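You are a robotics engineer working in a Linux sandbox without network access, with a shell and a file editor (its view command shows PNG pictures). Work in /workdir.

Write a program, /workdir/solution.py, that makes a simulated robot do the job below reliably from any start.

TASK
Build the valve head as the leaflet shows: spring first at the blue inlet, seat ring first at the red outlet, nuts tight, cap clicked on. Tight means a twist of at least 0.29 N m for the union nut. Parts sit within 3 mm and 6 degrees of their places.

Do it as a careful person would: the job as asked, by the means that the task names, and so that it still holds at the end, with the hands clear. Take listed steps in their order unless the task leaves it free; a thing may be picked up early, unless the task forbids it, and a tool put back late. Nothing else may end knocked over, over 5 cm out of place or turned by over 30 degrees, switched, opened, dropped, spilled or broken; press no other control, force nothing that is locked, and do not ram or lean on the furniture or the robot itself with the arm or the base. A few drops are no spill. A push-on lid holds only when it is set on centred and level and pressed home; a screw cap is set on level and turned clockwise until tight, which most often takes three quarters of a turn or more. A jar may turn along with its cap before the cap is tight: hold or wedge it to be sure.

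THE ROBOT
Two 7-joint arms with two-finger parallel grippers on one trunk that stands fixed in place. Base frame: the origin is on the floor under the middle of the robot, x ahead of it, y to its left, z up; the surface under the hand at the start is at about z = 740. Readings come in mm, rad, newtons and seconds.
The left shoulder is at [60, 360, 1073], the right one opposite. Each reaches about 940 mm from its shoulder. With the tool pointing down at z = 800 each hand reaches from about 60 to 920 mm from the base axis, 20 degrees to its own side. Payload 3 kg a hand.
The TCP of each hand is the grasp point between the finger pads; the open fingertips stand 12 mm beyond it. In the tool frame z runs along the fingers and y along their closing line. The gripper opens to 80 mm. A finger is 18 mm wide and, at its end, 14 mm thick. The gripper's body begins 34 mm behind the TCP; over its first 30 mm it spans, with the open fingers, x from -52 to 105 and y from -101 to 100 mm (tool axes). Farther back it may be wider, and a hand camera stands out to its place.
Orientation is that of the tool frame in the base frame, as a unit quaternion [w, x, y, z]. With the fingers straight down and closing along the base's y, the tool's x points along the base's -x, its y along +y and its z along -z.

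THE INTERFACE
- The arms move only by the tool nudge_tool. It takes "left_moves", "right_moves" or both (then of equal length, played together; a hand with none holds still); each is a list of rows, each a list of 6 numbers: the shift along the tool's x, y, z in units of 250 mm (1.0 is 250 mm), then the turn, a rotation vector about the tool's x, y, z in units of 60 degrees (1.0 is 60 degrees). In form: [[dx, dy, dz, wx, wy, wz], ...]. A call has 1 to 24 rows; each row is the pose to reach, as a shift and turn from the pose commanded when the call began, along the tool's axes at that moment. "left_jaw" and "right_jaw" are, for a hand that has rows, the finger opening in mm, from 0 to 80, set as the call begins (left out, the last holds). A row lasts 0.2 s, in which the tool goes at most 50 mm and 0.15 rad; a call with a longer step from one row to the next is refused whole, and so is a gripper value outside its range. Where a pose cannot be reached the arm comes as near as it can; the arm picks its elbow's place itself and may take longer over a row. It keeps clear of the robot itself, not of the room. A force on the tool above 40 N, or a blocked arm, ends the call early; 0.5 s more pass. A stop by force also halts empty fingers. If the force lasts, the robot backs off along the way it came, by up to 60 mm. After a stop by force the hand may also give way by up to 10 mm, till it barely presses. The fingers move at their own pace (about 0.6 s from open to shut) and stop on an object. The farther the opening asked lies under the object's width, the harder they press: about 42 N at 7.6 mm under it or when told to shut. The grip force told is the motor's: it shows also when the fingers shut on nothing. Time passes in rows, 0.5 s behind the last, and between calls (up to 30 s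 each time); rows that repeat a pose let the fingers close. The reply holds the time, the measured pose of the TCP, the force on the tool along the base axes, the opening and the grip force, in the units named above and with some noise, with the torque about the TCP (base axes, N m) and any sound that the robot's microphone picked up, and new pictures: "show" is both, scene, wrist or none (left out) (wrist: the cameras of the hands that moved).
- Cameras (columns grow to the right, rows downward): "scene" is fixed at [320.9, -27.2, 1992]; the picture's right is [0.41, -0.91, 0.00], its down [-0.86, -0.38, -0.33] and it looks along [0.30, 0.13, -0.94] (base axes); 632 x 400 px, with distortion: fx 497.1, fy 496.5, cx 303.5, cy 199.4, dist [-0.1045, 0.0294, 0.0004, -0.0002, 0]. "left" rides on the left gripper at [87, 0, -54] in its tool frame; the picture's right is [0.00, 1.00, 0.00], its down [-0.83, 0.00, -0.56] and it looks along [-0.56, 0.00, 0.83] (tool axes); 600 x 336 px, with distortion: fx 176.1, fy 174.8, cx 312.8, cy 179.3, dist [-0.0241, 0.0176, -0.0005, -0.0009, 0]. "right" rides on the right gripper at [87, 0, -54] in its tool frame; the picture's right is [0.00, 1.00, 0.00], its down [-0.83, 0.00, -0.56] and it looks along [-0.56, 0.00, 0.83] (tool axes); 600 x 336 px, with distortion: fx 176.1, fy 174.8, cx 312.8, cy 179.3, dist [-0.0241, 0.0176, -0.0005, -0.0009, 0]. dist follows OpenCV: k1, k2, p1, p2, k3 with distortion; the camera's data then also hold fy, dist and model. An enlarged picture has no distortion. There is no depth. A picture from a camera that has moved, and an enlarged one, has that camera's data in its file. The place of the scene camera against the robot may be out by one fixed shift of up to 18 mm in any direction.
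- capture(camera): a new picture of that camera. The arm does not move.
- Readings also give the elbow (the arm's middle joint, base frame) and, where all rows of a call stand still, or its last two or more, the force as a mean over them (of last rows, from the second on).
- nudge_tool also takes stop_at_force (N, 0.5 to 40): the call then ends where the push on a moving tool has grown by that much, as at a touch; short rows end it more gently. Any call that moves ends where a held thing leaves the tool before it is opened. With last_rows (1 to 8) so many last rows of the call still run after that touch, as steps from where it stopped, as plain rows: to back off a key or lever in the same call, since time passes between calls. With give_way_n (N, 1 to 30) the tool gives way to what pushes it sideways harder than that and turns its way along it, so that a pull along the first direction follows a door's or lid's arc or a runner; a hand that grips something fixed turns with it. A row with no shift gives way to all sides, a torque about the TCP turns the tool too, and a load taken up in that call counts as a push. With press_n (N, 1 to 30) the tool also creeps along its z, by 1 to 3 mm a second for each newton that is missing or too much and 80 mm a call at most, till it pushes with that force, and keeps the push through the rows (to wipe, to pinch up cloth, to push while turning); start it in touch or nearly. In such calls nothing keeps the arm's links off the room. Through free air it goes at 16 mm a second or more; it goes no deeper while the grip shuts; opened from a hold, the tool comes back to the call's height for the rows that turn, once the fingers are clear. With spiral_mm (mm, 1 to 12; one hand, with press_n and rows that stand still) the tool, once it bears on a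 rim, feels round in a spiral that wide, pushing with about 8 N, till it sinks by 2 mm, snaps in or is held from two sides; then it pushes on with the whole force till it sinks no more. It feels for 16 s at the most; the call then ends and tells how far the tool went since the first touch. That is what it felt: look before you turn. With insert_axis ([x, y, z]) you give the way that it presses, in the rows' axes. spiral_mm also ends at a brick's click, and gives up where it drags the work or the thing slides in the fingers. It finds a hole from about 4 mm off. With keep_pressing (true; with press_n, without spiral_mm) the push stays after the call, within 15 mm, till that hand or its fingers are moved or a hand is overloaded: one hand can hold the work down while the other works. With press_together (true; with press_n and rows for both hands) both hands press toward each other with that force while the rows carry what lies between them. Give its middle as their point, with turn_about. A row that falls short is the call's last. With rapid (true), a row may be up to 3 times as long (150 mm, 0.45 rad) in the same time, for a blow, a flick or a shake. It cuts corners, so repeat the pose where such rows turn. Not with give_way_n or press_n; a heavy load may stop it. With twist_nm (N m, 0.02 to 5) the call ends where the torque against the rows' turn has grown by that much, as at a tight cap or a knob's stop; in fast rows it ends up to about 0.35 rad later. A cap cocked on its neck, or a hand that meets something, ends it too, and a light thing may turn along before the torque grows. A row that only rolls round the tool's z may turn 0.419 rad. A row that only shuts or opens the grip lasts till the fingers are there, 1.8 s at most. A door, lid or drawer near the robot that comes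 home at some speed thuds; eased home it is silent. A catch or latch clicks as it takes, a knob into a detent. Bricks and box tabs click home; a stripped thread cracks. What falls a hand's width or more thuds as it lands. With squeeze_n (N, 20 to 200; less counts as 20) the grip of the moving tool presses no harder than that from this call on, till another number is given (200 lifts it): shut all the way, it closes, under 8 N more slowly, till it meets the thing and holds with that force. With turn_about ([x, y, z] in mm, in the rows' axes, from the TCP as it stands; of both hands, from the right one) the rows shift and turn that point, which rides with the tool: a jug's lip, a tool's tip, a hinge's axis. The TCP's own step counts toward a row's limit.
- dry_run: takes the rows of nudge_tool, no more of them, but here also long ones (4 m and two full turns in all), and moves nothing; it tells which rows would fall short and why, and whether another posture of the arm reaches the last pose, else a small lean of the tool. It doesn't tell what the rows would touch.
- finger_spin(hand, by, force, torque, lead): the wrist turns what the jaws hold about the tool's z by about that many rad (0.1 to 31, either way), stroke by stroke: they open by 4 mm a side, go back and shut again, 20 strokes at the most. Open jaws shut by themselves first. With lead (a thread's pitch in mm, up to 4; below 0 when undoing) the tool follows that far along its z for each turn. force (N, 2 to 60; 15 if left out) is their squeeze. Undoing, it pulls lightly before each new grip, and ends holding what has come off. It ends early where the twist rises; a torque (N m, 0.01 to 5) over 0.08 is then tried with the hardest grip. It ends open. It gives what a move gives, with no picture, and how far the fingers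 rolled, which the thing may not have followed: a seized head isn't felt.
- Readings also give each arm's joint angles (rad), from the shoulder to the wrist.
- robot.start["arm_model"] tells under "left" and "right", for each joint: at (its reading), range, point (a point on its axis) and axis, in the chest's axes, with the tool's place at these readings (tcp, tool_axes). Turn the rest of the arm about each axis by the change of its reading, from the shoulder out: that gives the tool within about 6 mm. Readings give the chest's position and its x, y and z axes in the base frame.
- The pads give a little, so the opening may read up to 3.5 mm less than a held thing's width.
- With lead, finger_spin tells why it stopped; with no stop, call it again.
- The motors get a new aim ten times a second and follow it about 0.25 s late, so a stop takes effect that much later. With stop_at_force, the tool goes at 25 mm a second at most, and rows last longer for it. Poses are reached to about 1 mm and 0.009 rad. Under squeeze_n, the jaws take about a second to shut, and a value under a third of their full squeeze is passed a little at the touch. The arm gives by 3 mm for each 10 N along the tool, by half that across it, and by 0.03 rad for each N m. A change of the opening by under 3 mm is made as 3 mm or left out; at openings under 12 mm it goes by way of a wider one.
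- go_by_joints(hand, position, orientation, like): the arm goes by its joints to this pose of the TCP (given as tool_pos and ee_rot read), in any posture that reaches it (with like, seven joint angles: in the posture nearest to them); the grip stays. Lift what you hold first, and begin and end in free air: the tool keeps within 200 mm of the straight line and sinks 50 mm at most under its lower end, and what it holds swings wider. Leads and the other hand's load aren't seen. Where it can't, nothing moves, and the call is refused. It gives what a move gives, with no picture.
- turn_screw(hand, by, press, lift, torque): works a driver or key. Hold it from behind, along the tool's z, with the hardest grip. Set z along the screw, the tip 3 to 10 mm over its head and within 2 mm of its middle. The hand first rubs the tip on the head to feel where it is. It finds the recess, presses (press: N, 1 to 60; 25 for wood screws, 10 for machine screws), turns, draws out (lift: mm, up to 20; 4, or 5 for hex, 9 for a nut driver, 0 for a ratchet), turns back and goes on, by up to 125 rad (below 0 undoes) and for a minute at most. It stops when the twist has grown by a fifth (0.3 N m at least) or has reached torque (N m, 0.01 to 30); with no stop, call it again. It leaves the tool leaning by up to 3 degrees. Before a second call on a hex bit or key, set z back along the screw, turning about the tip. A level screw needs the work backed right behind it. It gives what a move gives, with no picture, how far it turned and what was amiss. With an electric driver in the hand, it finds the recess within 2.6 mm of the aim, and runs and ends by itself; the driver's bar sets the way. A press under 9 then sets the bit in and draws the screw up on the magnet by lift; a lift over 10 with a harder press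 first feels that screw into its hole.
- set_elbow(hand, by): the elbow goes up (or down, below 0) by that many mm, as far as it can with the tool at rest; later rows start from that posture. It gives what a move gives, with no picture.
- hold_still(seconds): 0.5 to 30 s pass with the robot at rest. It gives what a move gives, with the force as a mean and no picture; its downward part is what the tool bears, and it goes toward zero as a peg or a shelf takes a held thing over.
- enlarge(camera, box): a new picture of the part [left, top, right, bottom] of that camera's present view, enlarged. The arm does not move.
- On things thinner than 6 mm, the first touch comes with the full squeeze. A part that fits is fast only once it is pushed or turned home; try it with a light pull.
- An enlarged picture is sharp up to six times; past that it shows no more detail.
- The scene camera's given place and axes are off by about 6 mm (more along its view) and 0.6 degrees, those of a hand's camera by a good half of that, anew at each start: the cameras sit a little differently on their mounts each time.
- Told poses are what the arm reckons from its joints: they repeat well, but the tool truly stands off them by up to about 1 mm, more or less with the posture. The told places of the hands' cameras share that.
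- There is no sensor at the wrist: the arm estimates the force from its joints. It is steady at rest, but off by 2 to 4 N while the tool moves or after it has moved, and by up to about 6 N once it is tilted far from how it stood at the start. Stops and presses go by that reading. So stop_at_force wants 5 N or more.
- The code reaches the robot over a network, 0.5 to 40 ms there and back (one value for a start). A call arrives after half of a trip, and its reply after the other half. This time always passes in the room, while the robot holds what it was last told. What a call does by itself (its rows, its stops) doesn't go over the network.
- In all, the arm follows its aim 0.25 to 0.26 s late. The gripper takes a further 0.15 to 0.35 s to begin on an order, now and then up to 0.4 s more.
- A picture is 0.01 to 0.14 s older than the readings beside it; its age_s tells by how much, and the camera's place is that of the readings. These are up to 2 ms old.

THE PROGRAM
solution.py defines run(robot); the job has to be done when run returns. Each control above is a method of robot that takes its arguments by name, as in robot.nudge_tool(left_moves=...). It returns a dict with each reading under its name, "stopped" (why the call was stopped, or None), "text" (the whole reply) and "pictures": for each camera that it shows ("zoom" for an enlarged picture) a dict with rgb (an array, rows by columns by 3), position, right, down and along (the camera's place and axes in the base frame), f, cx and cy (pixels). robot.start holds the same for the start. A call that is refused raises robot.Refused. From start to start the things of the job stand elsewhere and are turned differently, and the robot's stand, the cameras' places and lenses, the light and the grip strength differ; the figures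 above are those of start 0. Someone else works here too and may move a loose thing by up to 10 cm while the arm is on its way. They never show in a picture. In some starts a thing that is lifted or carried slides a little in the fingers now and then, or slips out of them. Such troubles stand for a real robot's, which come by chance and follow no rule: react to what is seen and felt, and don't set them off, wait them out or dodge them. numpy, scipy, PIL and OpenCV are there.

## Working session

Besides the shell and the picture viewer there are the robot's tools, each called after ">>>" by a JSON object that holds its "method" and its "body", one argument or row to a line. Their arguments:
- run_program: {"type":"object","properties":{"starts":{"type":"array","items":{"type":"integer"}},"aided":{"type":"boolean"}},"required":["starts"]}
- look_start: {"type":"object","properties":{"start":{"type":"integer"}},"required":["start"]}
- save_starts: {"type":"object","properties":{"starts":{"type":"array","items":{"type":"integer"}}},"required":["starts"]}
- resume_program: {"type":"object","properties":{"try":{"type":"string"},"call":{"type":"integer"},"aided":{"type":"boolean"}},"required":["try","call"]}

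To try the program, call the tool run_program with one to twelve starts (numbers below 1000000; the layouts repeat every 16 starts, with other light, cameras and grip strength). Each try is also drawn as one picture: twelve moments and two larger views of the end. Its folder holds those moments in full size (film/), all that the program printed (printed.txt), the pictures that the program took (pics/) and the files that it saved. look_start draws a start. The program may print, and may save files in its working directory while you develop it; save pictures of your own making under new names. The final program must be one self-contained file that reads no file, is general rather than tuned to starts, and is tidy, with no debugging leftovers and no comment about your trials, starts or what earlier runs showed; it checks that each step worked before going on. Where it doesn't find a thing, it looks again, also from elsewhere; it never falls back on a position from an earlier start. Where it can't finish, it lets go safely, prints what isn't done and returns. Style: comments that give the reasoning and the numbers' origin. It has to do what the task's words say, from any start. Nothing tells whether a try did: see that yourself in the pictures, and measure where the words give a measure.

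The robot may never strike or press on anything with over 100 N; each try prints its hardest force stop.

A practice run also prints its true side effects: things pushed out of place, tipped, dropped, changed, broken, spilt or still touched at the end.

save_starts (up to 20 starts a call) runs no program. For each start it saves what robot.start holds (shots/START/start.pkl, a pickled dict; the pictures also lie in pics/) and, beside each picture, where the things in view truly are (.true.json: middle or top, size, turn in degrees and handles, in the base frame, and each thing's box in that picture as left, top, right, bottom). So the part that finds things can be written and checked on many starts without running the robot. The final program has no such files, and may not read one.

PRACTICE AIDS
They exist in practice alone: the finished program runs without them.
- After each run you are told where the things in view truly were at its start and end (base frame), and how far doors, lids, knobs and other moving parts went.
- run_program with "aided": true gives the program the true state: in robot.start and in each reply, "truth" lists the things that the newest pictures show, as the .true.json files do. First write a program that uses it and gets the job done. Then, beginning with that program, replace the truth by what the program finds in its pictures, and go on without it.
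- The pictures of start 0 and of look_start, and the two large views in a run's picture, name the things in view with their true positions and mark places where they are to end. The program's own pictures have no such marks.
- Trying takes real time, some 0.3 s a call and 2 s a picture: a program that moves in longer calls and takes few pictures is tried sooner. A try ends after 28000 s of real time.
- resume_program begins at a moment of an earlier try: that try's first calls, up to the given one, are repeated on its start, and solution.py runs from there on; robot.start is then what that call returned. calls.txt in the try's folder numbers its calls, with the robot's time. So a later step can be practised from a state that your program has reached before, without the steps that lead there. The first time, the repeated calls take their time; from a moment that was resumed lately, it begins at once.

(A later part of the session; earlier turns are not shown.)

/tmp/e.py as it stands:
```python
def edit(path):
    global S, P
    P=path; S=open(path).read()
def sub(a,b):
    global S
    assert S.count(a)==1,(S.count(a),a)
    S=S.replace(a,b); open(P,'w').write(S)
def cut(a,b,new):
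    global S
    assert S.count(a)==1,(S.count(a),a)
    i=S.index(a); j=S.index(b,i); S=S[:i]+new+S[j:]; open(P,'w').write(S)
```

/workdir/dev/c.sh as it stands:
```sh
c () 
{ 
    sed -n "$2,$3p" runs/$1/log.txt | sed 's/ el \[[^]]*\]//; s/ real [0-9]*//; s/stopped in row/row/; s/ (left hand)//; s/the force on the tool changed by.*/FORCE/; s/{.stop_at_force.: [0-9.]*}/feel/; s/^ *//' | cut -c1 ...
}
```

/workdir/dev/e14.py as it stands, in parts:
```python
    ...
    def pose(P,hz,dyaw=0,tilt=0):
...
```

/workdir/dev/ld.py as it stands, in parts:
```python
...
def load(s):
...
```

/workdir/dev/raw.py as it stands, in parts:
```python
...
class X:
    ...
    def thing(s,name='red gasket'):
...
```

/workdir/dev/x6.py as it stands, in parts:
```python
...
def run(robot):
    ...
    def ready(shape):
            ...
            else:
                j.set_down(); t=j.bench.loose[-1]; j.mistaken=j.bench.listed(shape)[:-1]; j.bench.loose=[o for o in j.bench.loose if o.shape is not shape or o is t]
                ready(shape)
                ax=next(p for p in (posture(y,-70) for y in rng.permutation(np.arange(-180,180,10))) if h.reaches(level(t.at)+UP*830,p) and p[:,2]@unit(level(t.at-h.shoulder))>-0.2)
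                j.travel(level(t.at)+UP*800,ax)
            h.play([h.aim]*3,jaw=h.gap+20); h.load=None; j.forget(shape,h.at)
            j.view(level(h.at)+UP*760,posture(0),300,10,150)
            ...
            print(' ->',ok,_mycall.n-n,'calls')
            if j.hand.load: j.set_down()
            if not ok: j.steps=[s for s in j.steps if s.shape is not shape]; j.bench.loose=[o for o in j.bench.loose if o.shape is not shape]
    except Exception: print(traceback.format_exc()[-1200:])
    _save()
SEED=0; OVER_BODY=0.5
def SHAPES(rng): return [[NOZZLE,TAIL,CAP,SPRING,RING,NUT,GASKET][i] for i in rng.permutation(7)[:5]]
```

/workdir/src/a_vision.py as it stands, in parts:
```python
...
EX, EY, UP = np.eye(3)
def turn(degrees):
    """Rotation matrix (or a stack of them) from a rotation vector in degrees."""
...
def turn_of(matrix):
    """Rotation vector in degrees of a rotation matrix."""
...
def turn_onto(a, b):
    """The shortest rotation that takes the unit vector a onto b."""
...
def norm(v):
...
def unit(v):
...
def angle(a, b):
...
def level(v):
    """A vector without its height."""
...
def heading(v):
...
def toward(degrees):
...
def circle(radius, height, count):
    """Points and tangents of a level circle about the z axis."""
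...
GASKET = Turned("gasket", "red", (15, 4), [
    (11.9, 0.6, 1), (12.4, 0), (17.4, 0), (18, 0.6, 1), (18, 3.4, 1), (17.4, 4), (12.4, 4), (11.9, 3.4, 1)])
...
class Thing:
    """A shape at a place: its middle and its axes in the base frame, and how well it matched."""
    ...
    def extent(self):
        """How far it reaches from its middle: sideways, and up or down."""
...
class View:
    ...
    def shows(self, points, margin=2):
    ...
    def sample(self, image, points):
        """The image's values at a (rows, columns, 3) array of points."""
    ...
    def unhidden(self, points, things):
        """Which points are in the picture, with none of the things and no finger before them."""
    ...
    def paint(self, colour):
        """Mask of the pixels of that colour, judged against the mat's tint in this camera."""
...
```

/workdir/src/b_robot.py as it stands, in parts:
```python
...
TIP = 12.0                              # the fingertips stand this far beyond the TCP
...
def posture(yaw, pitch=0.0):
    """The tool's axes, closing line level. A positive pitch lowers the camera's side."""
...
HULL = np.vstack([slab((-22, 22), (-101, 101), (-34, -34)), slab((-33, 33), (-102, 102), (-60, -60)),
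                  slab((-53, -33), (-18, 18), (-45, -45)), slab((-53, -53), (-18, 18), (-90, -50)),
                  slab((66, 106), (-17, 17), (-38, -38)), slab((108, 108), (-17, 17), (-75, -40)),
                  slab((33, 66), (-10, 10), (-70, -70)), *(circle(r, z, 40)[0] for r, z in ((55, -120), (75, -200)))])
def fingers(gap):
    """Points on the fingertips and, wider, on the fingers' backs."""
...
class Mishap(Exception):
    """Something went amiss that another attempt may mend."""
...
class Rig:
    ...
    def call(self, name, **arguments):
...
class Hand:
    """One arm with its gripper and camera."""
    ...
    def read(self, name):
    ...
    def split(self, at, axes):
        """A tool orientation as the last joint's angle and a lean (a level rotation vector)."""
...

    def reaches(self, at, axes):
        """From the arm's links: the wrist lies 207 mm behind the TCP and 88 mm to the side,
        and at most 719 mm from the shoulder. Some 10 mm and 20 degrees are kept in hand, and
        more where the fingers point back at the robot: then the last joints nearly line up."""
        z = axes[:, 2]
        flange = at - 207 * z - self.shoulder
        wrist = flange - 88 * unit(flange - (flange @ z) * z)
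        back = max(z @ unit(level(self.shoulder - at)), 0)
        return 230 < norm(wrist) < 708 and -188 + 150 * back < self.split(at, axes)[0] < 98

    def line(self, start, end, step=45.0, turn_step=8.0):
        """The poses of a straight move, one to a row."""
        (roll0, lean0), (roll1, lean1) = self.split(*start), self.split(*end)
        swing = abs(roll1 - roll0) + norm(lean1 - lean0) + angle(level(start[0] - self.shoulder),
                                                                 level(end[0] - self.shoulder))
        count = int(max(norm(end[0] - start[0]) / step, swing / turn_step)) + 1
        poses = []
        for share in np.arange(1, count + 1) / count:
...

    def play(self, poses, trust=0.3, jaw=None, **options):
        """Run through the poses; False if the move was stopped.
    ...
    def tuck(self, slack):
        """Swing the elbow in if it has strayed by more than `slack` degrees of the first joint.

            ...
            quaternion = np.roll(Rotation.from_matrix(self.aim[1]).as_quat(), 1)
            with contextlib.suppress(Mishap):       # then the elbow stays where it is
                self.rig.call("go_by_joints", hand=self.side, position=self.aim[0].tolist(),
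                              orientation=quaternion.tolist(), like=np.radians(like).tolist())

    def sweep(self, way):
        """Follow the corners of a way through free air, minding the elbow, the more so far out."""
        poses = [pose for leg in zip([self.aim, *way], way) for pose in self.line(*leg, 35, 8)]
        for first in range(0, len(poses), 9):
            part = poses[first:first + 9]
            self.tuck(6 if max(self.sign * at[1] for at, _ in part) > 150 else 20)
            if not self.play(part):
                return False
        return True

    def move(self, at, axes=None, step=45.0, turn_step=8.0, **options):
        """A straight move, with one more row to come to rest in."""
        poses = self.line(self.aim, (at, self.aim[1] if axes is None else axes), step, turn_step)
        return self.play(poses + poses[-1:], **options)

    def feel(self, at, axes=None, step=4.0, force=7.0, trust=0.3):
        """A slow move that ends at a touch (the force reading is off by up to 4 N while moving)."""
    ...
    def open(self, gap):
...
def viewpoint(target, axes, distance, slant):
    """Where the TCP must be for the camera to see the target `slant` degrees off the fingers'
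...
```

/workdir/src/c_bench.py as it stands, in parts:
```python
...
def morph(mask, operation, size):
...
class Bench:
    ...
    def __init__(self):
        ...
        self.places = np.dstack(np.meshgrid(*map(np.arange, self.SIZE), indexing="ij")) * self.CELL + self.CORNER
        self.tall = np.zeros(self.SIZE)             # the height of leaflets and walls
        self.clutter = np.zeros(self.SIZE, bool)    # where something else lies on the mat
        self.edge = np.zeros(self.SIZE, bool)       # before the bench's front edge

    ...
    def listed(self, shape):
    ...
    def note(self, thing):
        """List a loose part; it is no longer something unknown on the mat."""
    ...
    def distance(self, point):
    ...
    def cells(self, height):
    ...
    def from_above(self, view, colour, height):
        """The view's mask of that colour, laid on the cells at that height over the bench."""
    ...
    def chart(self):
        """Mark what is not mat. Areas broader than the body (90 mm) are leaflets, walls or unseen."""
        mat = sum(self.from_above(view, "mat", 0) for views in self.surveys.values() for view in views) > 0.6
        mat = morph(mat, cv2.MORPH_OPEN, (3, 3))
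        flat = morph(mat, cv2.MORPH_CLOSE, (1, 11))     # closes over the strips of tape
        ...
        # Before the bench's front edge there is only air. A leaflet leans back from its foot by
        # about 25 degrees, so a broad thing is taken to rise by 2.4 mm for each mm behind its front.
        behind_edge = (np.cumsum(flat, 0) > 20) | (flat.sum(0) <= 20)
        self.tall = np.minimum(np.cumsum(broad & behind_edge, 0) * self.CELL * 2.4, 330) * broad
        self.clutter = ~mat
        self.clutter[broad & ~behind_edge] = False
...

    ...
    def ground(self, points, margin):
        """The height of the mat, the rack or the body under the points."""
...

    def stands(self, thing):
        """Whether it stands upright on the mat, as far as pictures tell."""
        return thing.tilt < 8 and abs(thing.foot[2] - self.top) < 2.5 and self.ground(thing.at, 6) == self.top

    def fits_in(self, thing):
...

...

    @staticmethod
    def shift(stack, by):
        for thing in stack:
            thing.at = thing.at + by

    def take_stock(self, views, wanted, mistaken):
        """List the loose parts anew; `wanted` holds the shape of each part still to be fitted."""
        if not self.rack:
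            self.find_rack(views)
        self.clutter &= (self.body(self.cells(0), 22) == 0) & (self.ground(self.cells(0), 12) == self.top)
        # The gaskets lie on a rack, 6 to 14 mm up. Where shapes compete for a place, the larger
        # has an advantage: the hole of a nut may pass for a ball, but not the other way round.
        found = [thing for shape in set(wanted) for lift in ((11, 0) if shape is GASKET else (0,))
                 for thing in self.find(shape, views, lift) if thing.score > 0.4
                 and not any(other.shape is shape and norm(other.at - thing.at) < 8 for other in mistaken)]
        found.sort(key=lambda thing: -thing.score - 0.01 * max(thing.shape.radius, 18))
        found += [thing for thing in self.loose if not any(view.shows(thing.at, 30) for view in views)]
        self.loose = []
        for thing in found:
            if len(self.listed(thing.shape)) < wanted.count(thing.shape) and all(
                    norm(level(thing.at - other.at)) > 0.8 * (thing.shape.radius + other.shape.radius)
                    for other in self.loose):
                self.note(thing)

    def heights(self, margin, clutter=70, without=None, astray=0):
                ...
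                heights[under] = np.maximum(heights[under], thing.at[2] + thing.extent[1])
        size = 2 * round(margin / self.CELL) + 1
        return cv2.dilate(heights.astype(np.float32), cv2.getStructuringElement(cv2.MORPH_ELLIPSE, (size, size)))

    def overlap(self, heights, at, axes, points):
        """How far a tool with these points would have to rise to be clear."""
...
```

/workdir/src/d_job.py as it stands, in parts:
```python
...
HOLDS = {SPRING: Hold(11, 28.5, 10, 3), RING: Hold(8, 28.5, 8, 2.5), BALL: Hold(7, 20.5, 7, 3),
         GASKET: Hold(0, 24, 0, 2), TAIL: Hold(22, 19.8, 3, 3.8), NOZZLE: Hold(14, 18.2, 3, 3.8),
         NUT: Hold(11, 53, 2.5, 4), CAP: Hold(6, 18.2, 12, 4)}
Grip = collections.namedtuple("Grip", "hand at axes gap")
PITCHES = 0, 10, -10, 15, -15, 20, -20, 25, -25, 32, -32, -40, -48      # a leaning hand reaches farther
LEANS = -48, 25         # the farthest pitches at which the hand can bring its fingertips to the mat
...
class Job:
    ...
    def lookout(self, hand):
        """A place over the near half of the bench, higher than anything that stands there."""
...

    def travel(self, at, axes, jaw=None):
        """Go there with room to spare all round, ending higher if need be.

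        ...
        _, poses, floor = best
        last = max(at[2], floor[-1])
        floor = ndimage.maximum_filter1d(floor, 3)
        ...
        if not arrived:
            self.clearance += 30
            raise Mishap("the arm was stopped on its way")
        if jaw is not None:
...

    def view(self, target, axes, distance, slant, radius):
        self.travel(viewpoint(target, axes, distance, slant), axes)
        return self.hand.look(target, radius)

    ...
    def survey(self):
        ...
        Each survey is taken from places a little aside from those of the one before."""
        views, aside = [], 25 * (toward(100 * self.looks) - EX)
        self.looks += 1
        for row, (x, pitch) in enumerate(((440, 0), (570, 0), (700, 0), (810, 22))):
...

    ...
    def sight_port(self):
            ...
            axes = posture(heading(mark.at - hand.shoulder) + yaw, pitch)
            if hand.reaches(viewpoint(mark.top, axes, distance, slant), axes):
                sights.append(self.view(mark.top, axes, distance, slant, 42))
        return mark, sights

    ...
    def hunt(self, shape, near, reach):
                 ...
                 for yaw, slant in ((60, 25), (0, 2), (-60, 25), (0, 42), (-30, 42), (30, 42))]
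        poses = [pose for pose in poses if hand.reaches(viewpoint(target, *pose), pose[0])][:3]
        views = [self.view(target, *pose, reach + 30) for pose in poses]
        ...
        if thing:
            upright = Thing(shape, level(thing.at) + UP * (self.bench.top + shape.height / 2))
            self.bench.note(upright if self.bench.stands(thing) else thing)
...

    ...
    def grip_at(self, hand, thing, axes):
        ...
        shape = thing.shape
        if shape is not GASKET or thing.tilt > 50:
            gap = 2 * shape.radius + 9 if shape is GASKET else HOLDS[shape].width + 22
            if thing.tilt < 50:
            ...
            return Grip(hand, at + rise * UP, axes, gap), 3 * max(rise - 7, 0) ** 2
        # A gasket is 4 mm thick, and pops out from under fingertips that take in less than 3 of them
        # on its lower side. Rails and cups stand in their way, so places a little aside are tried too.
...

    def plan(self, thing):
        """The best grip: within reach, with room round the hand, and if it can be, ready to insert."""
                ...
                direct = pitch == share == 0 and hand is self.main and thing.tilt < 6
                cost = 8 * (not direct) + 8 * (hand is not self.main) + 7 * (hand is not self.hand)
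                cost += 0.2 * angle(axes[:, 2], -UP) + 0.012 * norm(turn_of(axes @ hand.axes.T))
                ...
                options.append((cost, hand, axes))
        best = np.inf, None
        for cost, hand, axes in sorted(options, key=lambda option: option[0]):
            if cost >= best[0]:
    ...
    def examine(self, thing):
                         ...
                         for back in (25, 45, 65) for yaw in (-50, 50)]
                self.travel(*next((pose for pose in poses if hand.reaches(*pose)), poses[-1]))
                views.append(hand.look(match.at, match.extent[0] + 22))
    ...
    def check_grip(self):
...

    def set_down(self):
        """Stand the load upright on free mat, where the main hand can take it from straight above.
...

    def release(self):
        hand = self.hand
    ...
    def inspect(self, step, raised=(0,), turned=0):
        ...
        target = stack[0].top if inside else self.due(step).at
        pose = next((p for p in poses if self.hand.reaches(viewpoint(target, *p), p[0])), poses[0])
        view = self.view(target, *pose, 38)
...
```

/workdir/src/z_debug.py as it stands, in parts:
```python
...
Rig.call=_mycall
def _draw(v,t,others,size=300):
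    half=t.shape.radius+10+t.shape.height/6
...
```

```bash
cd /workdir; cat dev/hk.py; ls runs/031_start14
```

```text
exec(open('/workdir/dev/rk.py').read())
SH={s.name:s for s in (SPRING,BALL,RING,GASKET,TAIL,NOZZLE,NUT,CAP,PORT)}
NM={'spring':'valve spring','ball':'valve ball','seat ring':'seat ring','gasket':'red gasket','hose tail':'barbed hose tail','nozzle':'filling nozzle','union nut':'union nut','cap':'nozzle cap'}
def bench_of(H):
    b=Bench(); b.top=H['top']; b.rack=H['rack'] and Thing(RACK,*H['rack'])
    b.loose=[Thing(SH[n],a,x) for n,a,x in H['loose']]; b.stacks={c:[Thing(SH[n],a,x) for n,a,x in s] for c,s in H['stacks'].items()}
    return b,[recview(dict(view=w)) for w in H['views']]
def hunts(run): return pickle.load(open(f'/workdir/runs/{run}/hunts.pkl','rb'))
def stub(b,at=(520,160,1000)):
    j=Job.__new__(Job); j.bench=b; j.bad_grips=[]; hs=[]
    for side in ('left','right'):
        h=type('H',(Hand,),dict(at=np.array(at,float),axes=DOWN,gap=40)).__new__(type('H',(Hand,),dict(at=np.array(at,float),axes=DOWN,gap=40)))
        h.side=side; h.sign=1 if side=='left' else -1; h.shoulder=np.array([60,360.*h.sign,1073]); h.load=None; hs.append(h)
    j.hands=tuple(hs); j.hand=j.main=hs[0]; return j
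calls.txt
film
film.png
log.txt
map.png
pics
printed.txt
rec.pkl
sheet0.jpg
sheet1.jpg
sheet2.jpg
sheet3.jpg
sheet4.jpg
solution.py
```

```bash
cd /workdir; . dev/c.sh; c 031_start14 618 680
```

```text
mv l t=518.1 n=9  p=[751.4, 282.1, 856.4] gap 29.5/0.0 F [0.0, -1.1, -0.7] Tz -0.05 
mv tuck t=519.0 p=[751.1, 282.2, 856.3] 
mv l t=521.3 n=9  p=[853.4, 410.6, 840.2] gap 29.5/0.0 F [0.0, -1.4, -2.1] Tz -0.13 
mv l t=523.5 n=8  p=[910.3, 483.6, 819.5] gap 29.5/0.1 F [0.7, 0.1, -1.3] Tz -0.26 
mv l t=524.5 n=2 {'left_jaw': 40.2} p=[910.3, 483.6, 819.4] gap 40.5/0.1 F [0.7, 0.2, -1.2] Tz -0.25 
> examine [] call 397
fit#126 [examine] nozzle at [916.7, 490.1, 767.8] tilt 0.0 score 0.79 col 1.00 | err [-0.3, -1.9, 0.8] tilt 0
> plan [] call 398
grip left [911.0, 483.3, 762.8] yaw -130 pitch -48 lack 0.0
mv l t=526.0 n=2  p=[911.0, 483.9, 819.3] gap 40.5/0.0 F [0.1, 0.1, -2.1] Tz -0.29 
mv l t=528.7 n=11 feel p=[910.9, 483.0, 773.4] gap 40.5/0.0 F [1.0, -0.1, -0.6] Tz -0.07 
mv l t=530.6 n=7 feel p=[910.6, 483.2, 762.3] gap 40.5/0.0 F [0.7, 0.3, 0.6] Tz -0.18 
> close_on [] call 401
mv l t=533.0 n=2 {'squeeze_n': 20, 'left_jaw': 0.0} p=[910.8, 483.3, 763.4] gap 17.8/16.7 F [-0.3, 1.2, 2.1] Tz -0.3 
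fit#127 [close_on] nozzle at [917.5, 490.9, 767.8] tilt 0.0 score 0.78 col 1.00 | err [-0.5, -2.1, 0.8] tilt 0
load [10.05, 0.3, 4.64] gap 17.8
> set_down [] call 403
mv l t=534.7 n=5  p=[910.7, 483.2, 843.0] gap 17.5/15.8 F [0.9, 1.4, -1.6] Tz -0.3 
mv l t=536.0 n=4  p=[910.6, 483.5, 843.3] gap 17.5/15.3 F [1.6, 0.9, -2.0] Tz -0.27 
fit#128 [check_load] nozzle at [917.8, 491.6, 847.6] tilt 0.1 score 0.83 col 1.00 | err [-0.2, -1.4, 0.6] tilt 0
load [10.43, 0.35, 5.14] False
mv l t=538.6 n=9  p=[776.8, 498.2, 831.5] gap 17.5/15.7 F [0.7, -1.0, -2.0] Tz -0.26 
mv tuck t=539.9 p=[777.0, 498.2, 830.4] 
mv l t=540.8 n=2  p=[776.7, 497.9, 810.1] gap 17.5/15.3 F [0.4, 0.9, -1.7] Tz -0.38 
mv tuck t=541.9 p=[776.8, 497.7, 810.6] 
mv l t=543.8 n=7  p=[718.3, 476.1, 804.0] gap 17.5/15.5 F [1.6, -0.2, -2.1] Tz -0.14 
mv tuck t=544.8 p=[718.4, 476.0, 803.5] 
mv l t=547.1 n=9  p=[784.5, 334.4, 803.4] gap 17.5/15.6 F [1.8, -0.1, -3.2] Tz -0.23 
mv l t=548.0 n=2  p=[784.5, 334.7, 803.2] gap 17.5/15.8 F [1.7, -0.1, -3.2] Tz -0.23 
mv l t=550.5 n=9  p=[692.7, 420.4, 803.7] gap 17.5/15.5 F [0.6, 0.3, -2.0] Tz -0.18 
mv l t=551.1 n=1  p=[692.8, 420.4, 803.6] gap 17.5/15.5 F [0.5, 0.3, -2.1] Tz -0.19 
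mv l t=553.2 n=7  p=[725.6, 349.4, 802.8] gap 17.5/16.0 F [0.3, 0.8, -2.5] Tz -0.29 
mv l t=555.4 n=8  p=[786.3, 271.8, 802.7] gap 17.5/15.3 F [1.2, -0.7, -2.7] Tz -0.13 
mv tuck t=556.5 p=[786.5, 272.0, 802.6] 
mv l t=558.8 n=9  p=[711.9, 426.1, 793.5] gap 17.5/15.4 F [1.4, -0.5, -2.9] Tz -0.19 
mv tuck t=559.9 p=[712.2, 425.8, 793.8] 
mv l t=562.2 n=9  p=[680.4, 491.0, 982.9] gap 17.5/15.7 F [0.8, -1.0, -2.9] Tz -0.26 
mv tuck t=563.3 p=[680.7, 491.0, 983.1] 
mv l t=565.0 n=6  p=[670.6, 511.5, 1045.7] gap 17.5/16.1 F [1.9, -0.1, -2.4] Tz -0.2 
mv l t=567.5 n=9  p=[677.3, 486.3, 792.0] gap 17.5/16.0 F [0.8, -1.2, -1.9] Tz -0.26 
mv l t=569.9 n=9  p=[706.2, 370.2, 792.3] gap 17.5/15.7 F [1.6, -1.0, -2.6] Tz -0.28 
mv tuck t=570.7 p=[706.0, 370.3, 792.2] 
mv l t=573.0 n=9  p=[725.8, 292.3, 803.0] gap 17.5/15.7 F [1.0, -2.1, -2.4] Tz -0.07 
mv tuck t=574.0 p=[726.0, 292.2, 803.2] 
mv l t=576.3 n=9  p=[652.9, 440.3, 792.2] gap 17.5/15.8 F [1.3, -0.1, -3.2] Tz -0.35 
mv l t=577.6 n=4  p=[645.0, 455.9, 803.0] gap 17.5/15.7 F [1.2, -0.2, -2.4] Tz -0.23 
mv l t=580.1 n=9  p=[670.3, 362.6, 803.8] gap 17.5/15.5 F [0.1, 0.4, -2.4] Tz -0.39 
mv l t=582.5 n=9  p=[670.2, 305.3, 803.2] gap 17.5/15.9 F [0.9, 0.0, -1.5] Tz -0.23 
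mv l t=585.0 n=9  p=[686.3, 293.7, 803.2] gap 17.5/16.0 F [-1.0, -0.8, -3.0] Tz -0.16 
mv tuck t=585.9 p=[686.5, 294.3, 802.7] 
mv l t=588.3 n=9  p=[702.7, 282.1, 846.1] gap 17.5/15.9 F [0.1, -1.2, -1.7] Tz -0.06 
mv tuck t=589.6 p=[702.6, 282.5, 845.9] 
mv l t=591.9 n=9  p=[719.2, 270.8, 816.7] gap 17.5/16.0 F [-0.7, -2.0, -0.9] Tz 0.08 
mv tuck t=592.9 p=[719.4, 270.7, 816.2] 
mv l t=595.2 n=9  p=[736.0, 259.0, 790.4] gap 17.5/15.9 F [-0.9, -2.6, -1.2] Tz -0.01 
mv l t=597.5 n=9  p=[752.8, 248.0, 790.0] gap 17.5/15.9 F [-0.8, -3.1, 0.1] Tz 0.07 
mv l t=598.9 n=4  p=[754.2, 246.4, 803.2] gap 17.5/16.0 F [-0.4, -3.3, -1.0] Tz -0.07 
mv l t=601.3 n=9  p=[728.5, 292.3, 795.0] gap 17.5/15.4 F [-0.9, -3.1, -1.7] Tz 0.08 
mv l t=603.6 n=9  p=[703.5, 337.9, 804.6] gap 17.5/15.7 F [-0.1, -2.7, -1.1] Tz 0.05 
mv l t=605.9 n=9  p=[678.7, 384.1, 804.9] gap 17.5/15.5 F [0.9, -0.7, -1.3] Tz -0.13 
mv l t=608.2 n=9  p=[652.8, 429.9, 804.2] gap 17.5/15.6 F [-0.5, -0.2, -1.9] Tz -0.2 
mv tuck t=609.2 p=[652.9, 429.5, 804.2] 
mv l t=611.5 n=9  p=[627.6, 475.0, 796.6] gap 17.5/15.4 F [0.7, -1.0, -2.8] Tz -0.1 
```

View /workdir/runs/031_start14/map.png

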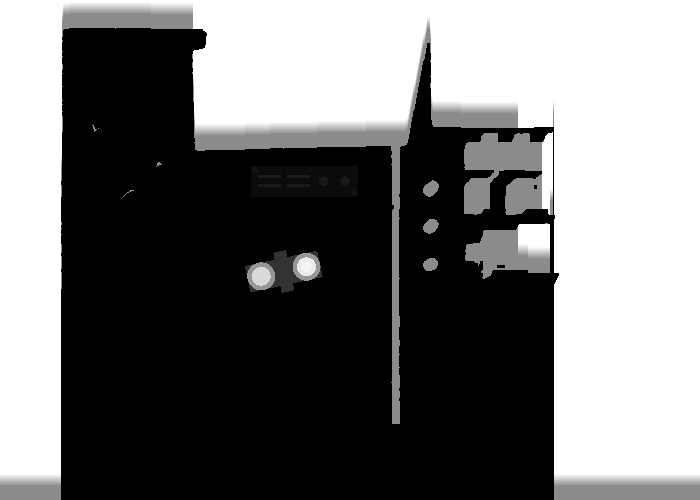

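View /workdir/runs/031_start14/film.png

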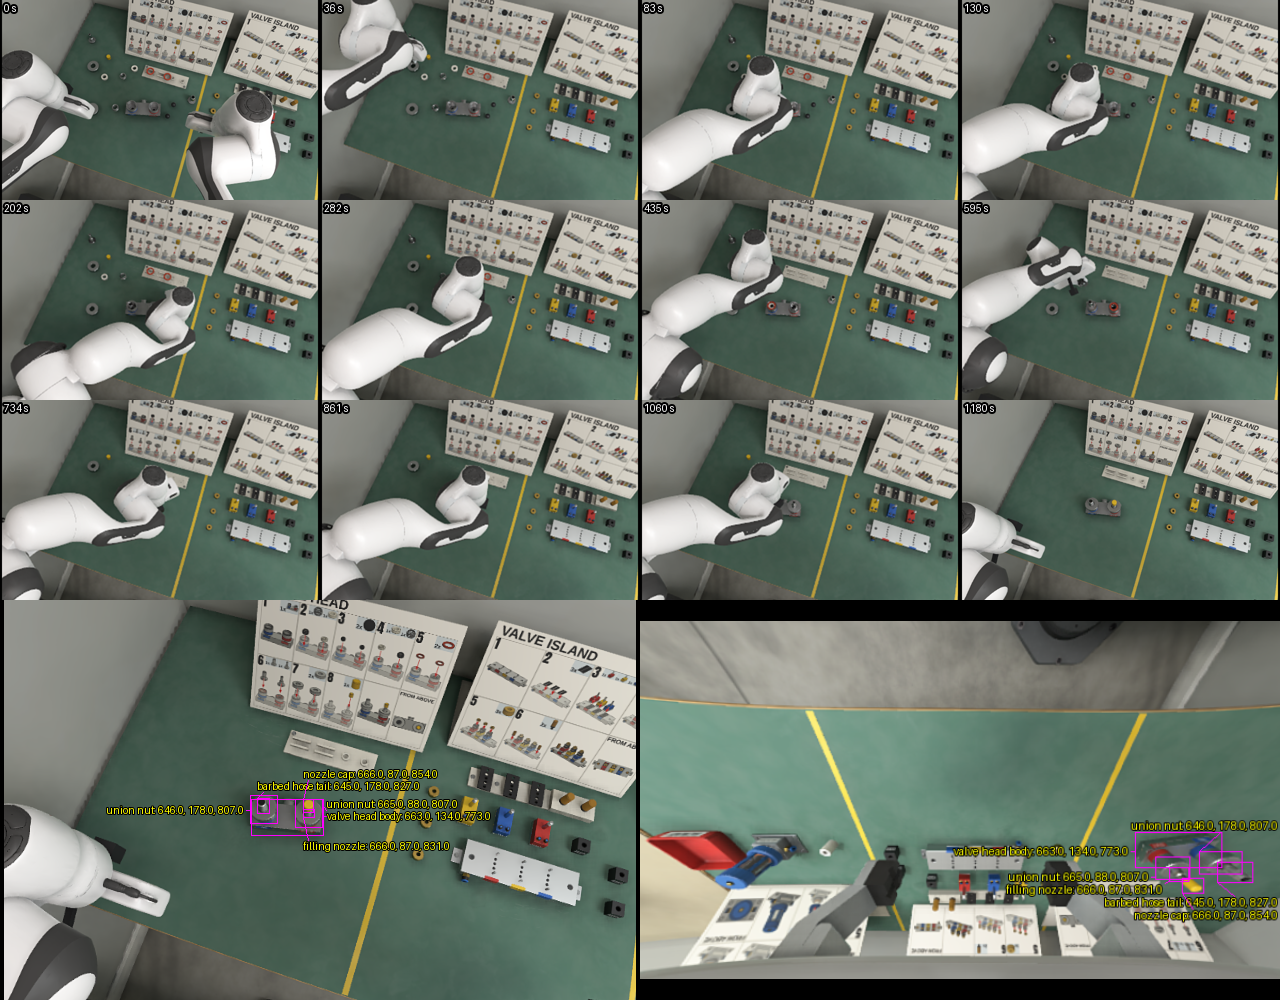

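```bash
cd /workdir; cp -r src src_v4; cat > /tmp/ed.py <<'EOF'
exec(open('/workdir/dev/e.py').read())
edit('/workdir/src/b_robot.py')
cut('    def reaches(self, at, axes):','    def line(self','''    def reaches(self, at, axes):
        """From the arm's links: the wrist lies 207 mm behind the TCP and 88 mm to the side, and at
        most 719 mm from the shoulder. Some 10 mm and 20 degrees are kept in hand; more where the
        tool leans close to the shoulder, or back at it, for then the last joints nearly line up.
        The forearm isn't to swing out beyond both shoulder and hand, where a wall may stand."""
        z, span = axes[:, 2], at - self.shoulder
        flange = span - 207 * z
        wrist = flange - 88 * unit(flange - (flange @ z) * z)
        back = max(-z @ unit(level(span)), 0)
        return (230 + 100 * norm(level(z)) < norm(wrist) < 708 and -188 + 150 * back < self.split(at, axes)[0] < 98
                and self.sign * wrist[1] < max(self.sign * span[1], 0) + 30)

    def near(self, at, axes):
        """Whether the tool has got to that pose, give or take what friction explains several times over."""
        return norm(self.at - at) < 12 and norm(turn_of(self.axes @ axes.T)) < 6

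''')
cut('            with contextlib.suppress(Mishap):       # then the elbow','    def move(self, at','''            with contextlib.suppress(Mishap):       # then the elbow stays where it is
                self.rig.call("go_by_joints", hand=self.side, position=self.aim[0].tolist(),
                              orientation=quaternion.tolist(), like=np.radians(like).tolist())

    def sweep(self, way):
        """Follow the corners of a way through free air, minding the elbow, the more so far out.
        False if the arm was stopped or could not follow."""
        poses = [pose for leg in zip([self.aim, *way], way) for pose in self.line(*leg, 35, 8)]
        for first in range(0, len(poses), 9):
            part = poses[first:first + 9]
            self.tuck(6 if max(self.sign * at[1] for at, _ in part) > 150 else 20)
            if not (self.near(*self.aim) and self.play(part) and self.near(*part[-1])):
                self.aim = self.at, self.axes
                return False
        return True

''')
edit('/workdir/src/c_bench.py')
sub('''        self.tall = np.zeros(self.SIZE)             # the height of leaflets and walls
''','''        self.tall = np.zeros(self.SIZE)             # the height of leaflets and walls
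        self.fence = np.zeros(self.SIZE)            # the same over the floor, widened by 12 mm
''')
cut('        mat = sum(self.from_above(view, "mat", 0)','        mat = morph(mat, cv2.MORPH_OPEN','''        views = [view for views in self.surveys.values() for view in views]
        mat = sum(self.from_above(view, "mat", 0) for view in views) > 0.6
''')
cut('''        # about 25 degrees, so a broad thing''','        self.clutter = ~mat','''        # about 25 degrees, so a broad thing is taken to rise by 2.4 mm for each mm behind its front,
        # which makes a wall too tall to pass over. What no picture shows is as tall as a leaflet.
        behind_edge = (np.cumsum(flat, 0) > 20) | (flat.sum(0) <= 20)
        seen = np.any([view.shows(self.cells(0)) for view in views], axis=0)
        self.tall = np.minimum(np.cumsum(broad & behind_edge, 0) * self.CELL * 2.4, np.where(seen, 900, 330)) * broad
        self.fence = self.widen(self.top + self.tall, 12)
''')
cut('''        size = 2 * round(margin / self.CELL) + 1
''','    def overlap(','''        return self.widen(heights, margin)

    def widen(self, heights, margin):
        size = 2 * round(margin / self.CELL) + 1
        return cv2.dilate(heights.astype(np.float32), cv2.getStructuringElement(cv2.MORPH_ELLIPSE, (size, size)))

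''')
edit('/workdir/src/d_job.py')
cut('    def travel(self, at, axes, jaw=None):','        last = max(at[2], floor[-1])','''    def route(self, at, axes, outline):
        """The poses of the lowest way there, and how high each must be at least.

        Someone may have moved a loose part by 100 mm since it was seen, so the hand keeps over
        it that far round. Where it would swing into a leaflet or a wall, it draws back before it
        turns; only where that doesn't help does it pass closer than 12 mm.
        """
        hand, start, end = self.hand, self.hand.aim, (at, axes)
        back = [(p + 130 * unit(level(self.lookout(hand) - p)), r) for p, r in (start, end)]
        for margin in (12, 6, 0):
            heights, routes = self.bench.heights(margin, astray=90), []
            for corners in ([start, end], [start, back[0], end], [start, back[1], end], [start, *back, end]):
                poses = [start] + [pose for leg in zip(corners, corners[1:]) for pose in hand.line(*leg, 20, 7)]
                floor = np.array([p[2] + self.clearance + self.bench.overlap(heights, p, r, outline) for p, r in poses])
                cost = max(floor.max(), start[0][2], at[2], self.bench.top + 165) + 10 * len(corners)
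                routes.append((cost, poses, floor))
            _, poses, floor = min(routes, key=lambda route: route[0])
            if floor.max() < self.bench.top + 320 + self.clearance:
                return poses, floor
        raise Mishap("a wall or a leaflet is in the hand's way")

    def travel(self, at, axes, jaw=None):
        """Go there with room to spare all round, ending higher if need be. A load is carried low."""
        hand, start = self.hand, self.hand.aim
        poses, floor = self.route(at, axes, hand.outline(jaw))
''')
sub('''            self.clearance += 30
''','''            self.clearance = min(self.clearance + 20, 70)
''')
sub('''    def view(self, target, axes, distance, slant, radius):
''','''    def attains(self, at, axes):
        """Whether the working hand can get to that pose, well clear of leaflets and walls."""
        return self.hand.reaches(at, axes) and self.bench.overlap(self.bench.fence, at, axes, HULL) < 0

    def view(self, target, axes, distance, slant, radius):
''')
sub('''        views, aside = [], 25 * (toward(100 * self.looks) - EX)
''','''        views, aside = [], -30 * abs(toward(50 * self.looks) - EX) * [0.8, self.hand.sign, 0]
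''')
sub('''            if hand.reaches(viewpoint(mark.top, axes, distance, slant), axes):
''','''            if self.attains(viewpoint(mark.top, axes, distance, slant), axes):
''')
sub('''if hand.reaches(viewpoint(target, *pose), pose[0])][:3]''','''if self.attains(viewpoint(target, *pose), pose[0])][:3]''')
sub('''if hand.reaches(*pose)), poses[-1]))''','''if self.attains(*pose)), poses[-1]))''')
sub('''if self.hand.reaches(viewpoint(target, *p), p[0])), poses[0])''','''if self.attains(viewpoint(target, *p), p[0])), poses[0])''')
cut('''        if shape is not GASKET or thing.tilt > 50:
            gap =''','        # A gasket is 4 mm thick','''        if thing.tilt > 50:
            # One that has fallen over is taken round its middle (the nozzle where it is still
            # thick), or as little higher as keeps the fingertips off the ground.
            at, y = thing.foot + min(shape.height / 2, 23) * thing.axis, axes[:, 1]
            gap = max(HOLDS[shape].width + 12, 2 * shape.radius + 6)
            swept = at + np.vstack([fingers(gap), fingers(HOLDS[shape].width)]) @ axes.T
            rise = max((self.bench.ground(swept, 3) - swept[:, 2]).max() + 1.5, 0) / (1 - y[2] ** 2)
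            return Grip(hand, at + rise * (UP - y * y[2]), axes, gap), 3 * max(rise - 7, 0) ** 2 + 20 * abs(y[2])
        if shape is not GASKET:
            at = thing.foot + HOLDS[shape].tips * thing.axis - TIP * axes[:, 2]
            return Grip(hand, at, axes, HOLDS[shape].width + 22), 0
''')
cut('    def plan(self, thing):','                cost = 8 * (not direct)','''    @staticmethod
    def postures(thing):
        """The tool's axes worth trying. A part that lies is taken across its axis, if need be from
        a little aside. If it leans, the closing line leans with it, as far as there is room for that."""
        if 50 < thing.tilt < 150:
            return [turn(roll * thing.axis) @ posture(heading(thing.axis) + flip, pitch)
                    for roll, flip, pitch in itertools.product(range(-24, 25, 8), (0, 180), PITCHES)]
        lines = [(yaw, toward(yaw + 90)) for yaw in range(-180, 180, 10)]
        return [turn_onto(y, unit(y - share * thing.axis * (thing.axis @ y))) @ posture(yaw, pitch)
                for pitch, (yaw, y), share in itertools.product(PITCHES, lines, (0, 0.6, 1)[:1 + 2 * (thing.tilt > 3)])]

    def plan(self, thing):
        """The best grip: within reach, with room round the hand, and if it can be, ready to insert."""
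        bench = self.bench
        solid = [bench.heights(margin, 0, thing) for margin in (2, 6, 10, 16)]
        unknown = bench.heights(6, 70, thing)
        options = []
        for hand, axes in itertools.product(self.hands, self.postures(thing)):
            at = thing.at - 8 * axes[:, 2]
            if hand.reaches(at, axes) and hand.reaches(at + 70 * UP, axes) and abs(axes[2, 1]) < 0.6:
                direct = angle(axes[:, 2], -UP) < 0.5 and hand is self.main and thing.tilt < 6
''')
sub('''        best = np.inf, None
        for cost, hand, axes in sorted''','''        best = 200, None        # a grip that lacks more would hardly take hold
        for cost, hand, axes in sorted''')
cut('    def set_down(self):','    def release(self):','''    def free_places(self, pitch, leans):
        """Bare places on the mat that the main hand reaches, the best first. With each come the pose
        that sets the load down there and the axes to look from; there is also room for the `leans`."""
        hand, bench = self.hand, self.bench
        room = ndimage.distance_transform_edt((bench.heights(0) <= bench.top + 1) & ~bench.edge) * bench.CELL
        ports = np.mean([stack[0].at for stack in bench.stacks.values()], axis=0)
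        # Nearer is better, but not at the cost of room for the fingers and, by the ports, the hand.
        costs = (bench.distance(hand.at) + 6 * np.maximum(55 - room, 0) + 6 * np.maximum(140 - bench.distance(ports), 0)
                 + 1e4 * ((bench.distance(self.main.shoulder) > 740) | (room < 30)))
        heights, outline = bench.heights(14, 0), np.vstack([HULL, fingers(60)])
        # The hand is to turn little, and to point away from the shoulder if it leans.
        outward = unit(level(hand.at - hand.shoulder))
        yaws = sorted(range(-180, 180, 10),
                      key=lambda yaw: -toward(yaw + 90) @ hand.axes[:, 1] - 2 * posture(yaw, pitch)[:, 2] @ outward)
        for _ in range(150):
            spot = np.r_[bench.places.reshape(-1, 2)[costs.argmin()], bench.top]
            costs[bench.distance(spot) < 20] = np.inf
            for yaw in yaws:
                axes, upright = posture(yaw, pitch), posture(yaw, max(pitch, 0))
                poses = [(spot - level(axes @ hand.load.at) + self.rise(axes) * UP, axes),
                         (viewpoint(spot, upright, 130, 28), upright),
                         *((spot + 17 * UP, posture(yaw, lean)) for lean in leans)]
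                if all(hand.reaches(*pose) and bench.overlap(heights, *pose, outline) < 1 for pose in poses):
                    yield spot, poses[0], upright
                    costs[bench.distance(spot) < 60] = np.inf
                    break

    def vacant(self, spot, axes):
        """Whether a fresh picture shows bare mat round the spot."""
        radius = self.hand.held.extent[0] + 12
        view = self.view(spot, axes, 130, 28, radius + 10)
        points = np.vstack([spot + circle(r, 0, 30)[0] for r in np.arange(3, radius, 4)])
        points = points[view.unhidden(points, [self.hand.held])]
        return len(points) == 0 or view.sample(view.paint("mat"), points[None]).mean() > 0.8

    def set_down(self):
        """Stand the load upright on free mat, where the main hand can take it from straight above.

        One that had fallen over is turned up as far as the hand can lean, and tips the last 35
        degrees by itself. If that isn't enough, it is laid where the hand can lean both ways."""
        hand, bench, shape = self.hand, self.bench, self.steps[0].shape
        self.travel(hand.aim[0] + 15 * UP, hand.aim[1])
        self.check_load()
        tilts = {pitch: angle(posture(0, pitch) @ hand.load.axis, UP) for pitch in range(-62, 36)
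                 if self.rise(posture(0, pitch)) + (HULL @ posture(0, pitch)[2]).min() > 1.5}
        least = min(tilts.values())
        wanted = 95 if 35 < least < 90 else 0
        # Leaning by more than 52 degrees is hard on the arm's reach, and is left for when much is gained.
        pitch = min(tilts, key=lambda pitch: (tilts[pitch] - wanted) ** 2 / 60 + max(-52 - pitch, 0))
        places = itertools.islice(self.free_places(pitch, LEANS if least > 35 else ()), 4)
        at, axes = next((pose for spot, pose, upright in places if self.vacant(spot, upright)), (None, None))
        if at is None:
            self.take_stock(self.survey())
            raise Mishap("there is no free place on the mat")
        self.travel(at + 25 * UP, axes)
        hand.feel(at + 6 * UP, step=5)
        hand.feel(at - 0.3 * UP, step=3, force=6)
        self.check_grip()
        if hand.at[2] > at[2] + 12:
            raise Mishap(f"the {shape.name} met something above the mat")
        held = hand.held
        self.release()
        bench.note(Thing(shape, held.at, held.axes) if least > 35 else bench.standing(shape, held.foot))

''')
cut('''            upright = Thing(shape, level(thing.at) + UP''','        return thing\n','''            self.bench.note(self.bench.standing(shape, thing.at) if self.bench.stands(thing) else thing)
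''')
edit('/workdir/src/c_bench.py')
sub('''    def stands(self, thing):
''','''    def standing(self, shape, at):
        """A part that stands on the mat there."""
        return Thing(shape, level(at) + UP * (self.top + shape.height / 2))

    def stands(self, thing):
''')
edit('/workdir/src/z_debug.py')
sub('''def _draw(v,t''','''_near=Hand.near
def _mynear(self,at,axes):
    d,a=norm(self.at-at),norm(turn_of(self.axes@axes.T))
    if d>4 or a>2: dbg(f'  OFF {d:.1f} mm {a:.1f} deg joints',_r(np.degrees(self.read("joint angles")),0))
    return _near(self,at,axes)
Hand.near=_mynear
def _draw(v,t''')
edit('/workdir/dev/x6.py')
cut("                j.set_down(); t=j.bench.loose[-1]","            h.play([h.aim]*3","""                j.set_down(); t=j.bench.loose[-1]; j.mistaken=j.bench.listed(shape)[:-1]; j.bench.loose=[o for o in j.bench.loose if o.shape is not shape or o is t]
                ready(shape); pitch=rng.choice([-62,-50])
                ax=next(p for p in (posture(y,pitch) for y in rng.permutation(np.arange(-180,180,10))) if j.attains(level(t.at)+UP*830,p) and p[:,2]@unit(level(t.at-h.shoulder))>0.1)
                j.travel(level(t.at)+UP*rng.uniform(790,830),ax)
""")
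sub("            if j.hand.load: j.set_down()\n","            if j.hand.load: j.attempt(j.set_down,3)\n")
sub("SEED=0; OVER_BODY=0.5","SEED=1; OVER_BODY=0.6")
EOF
python /tmp/ed.py && ./mk.sh dev/x6.py && awk 'length>120{print FILENAME": "FNR}' src/[a-d]*.py
```

```text
1858 solution.py
```

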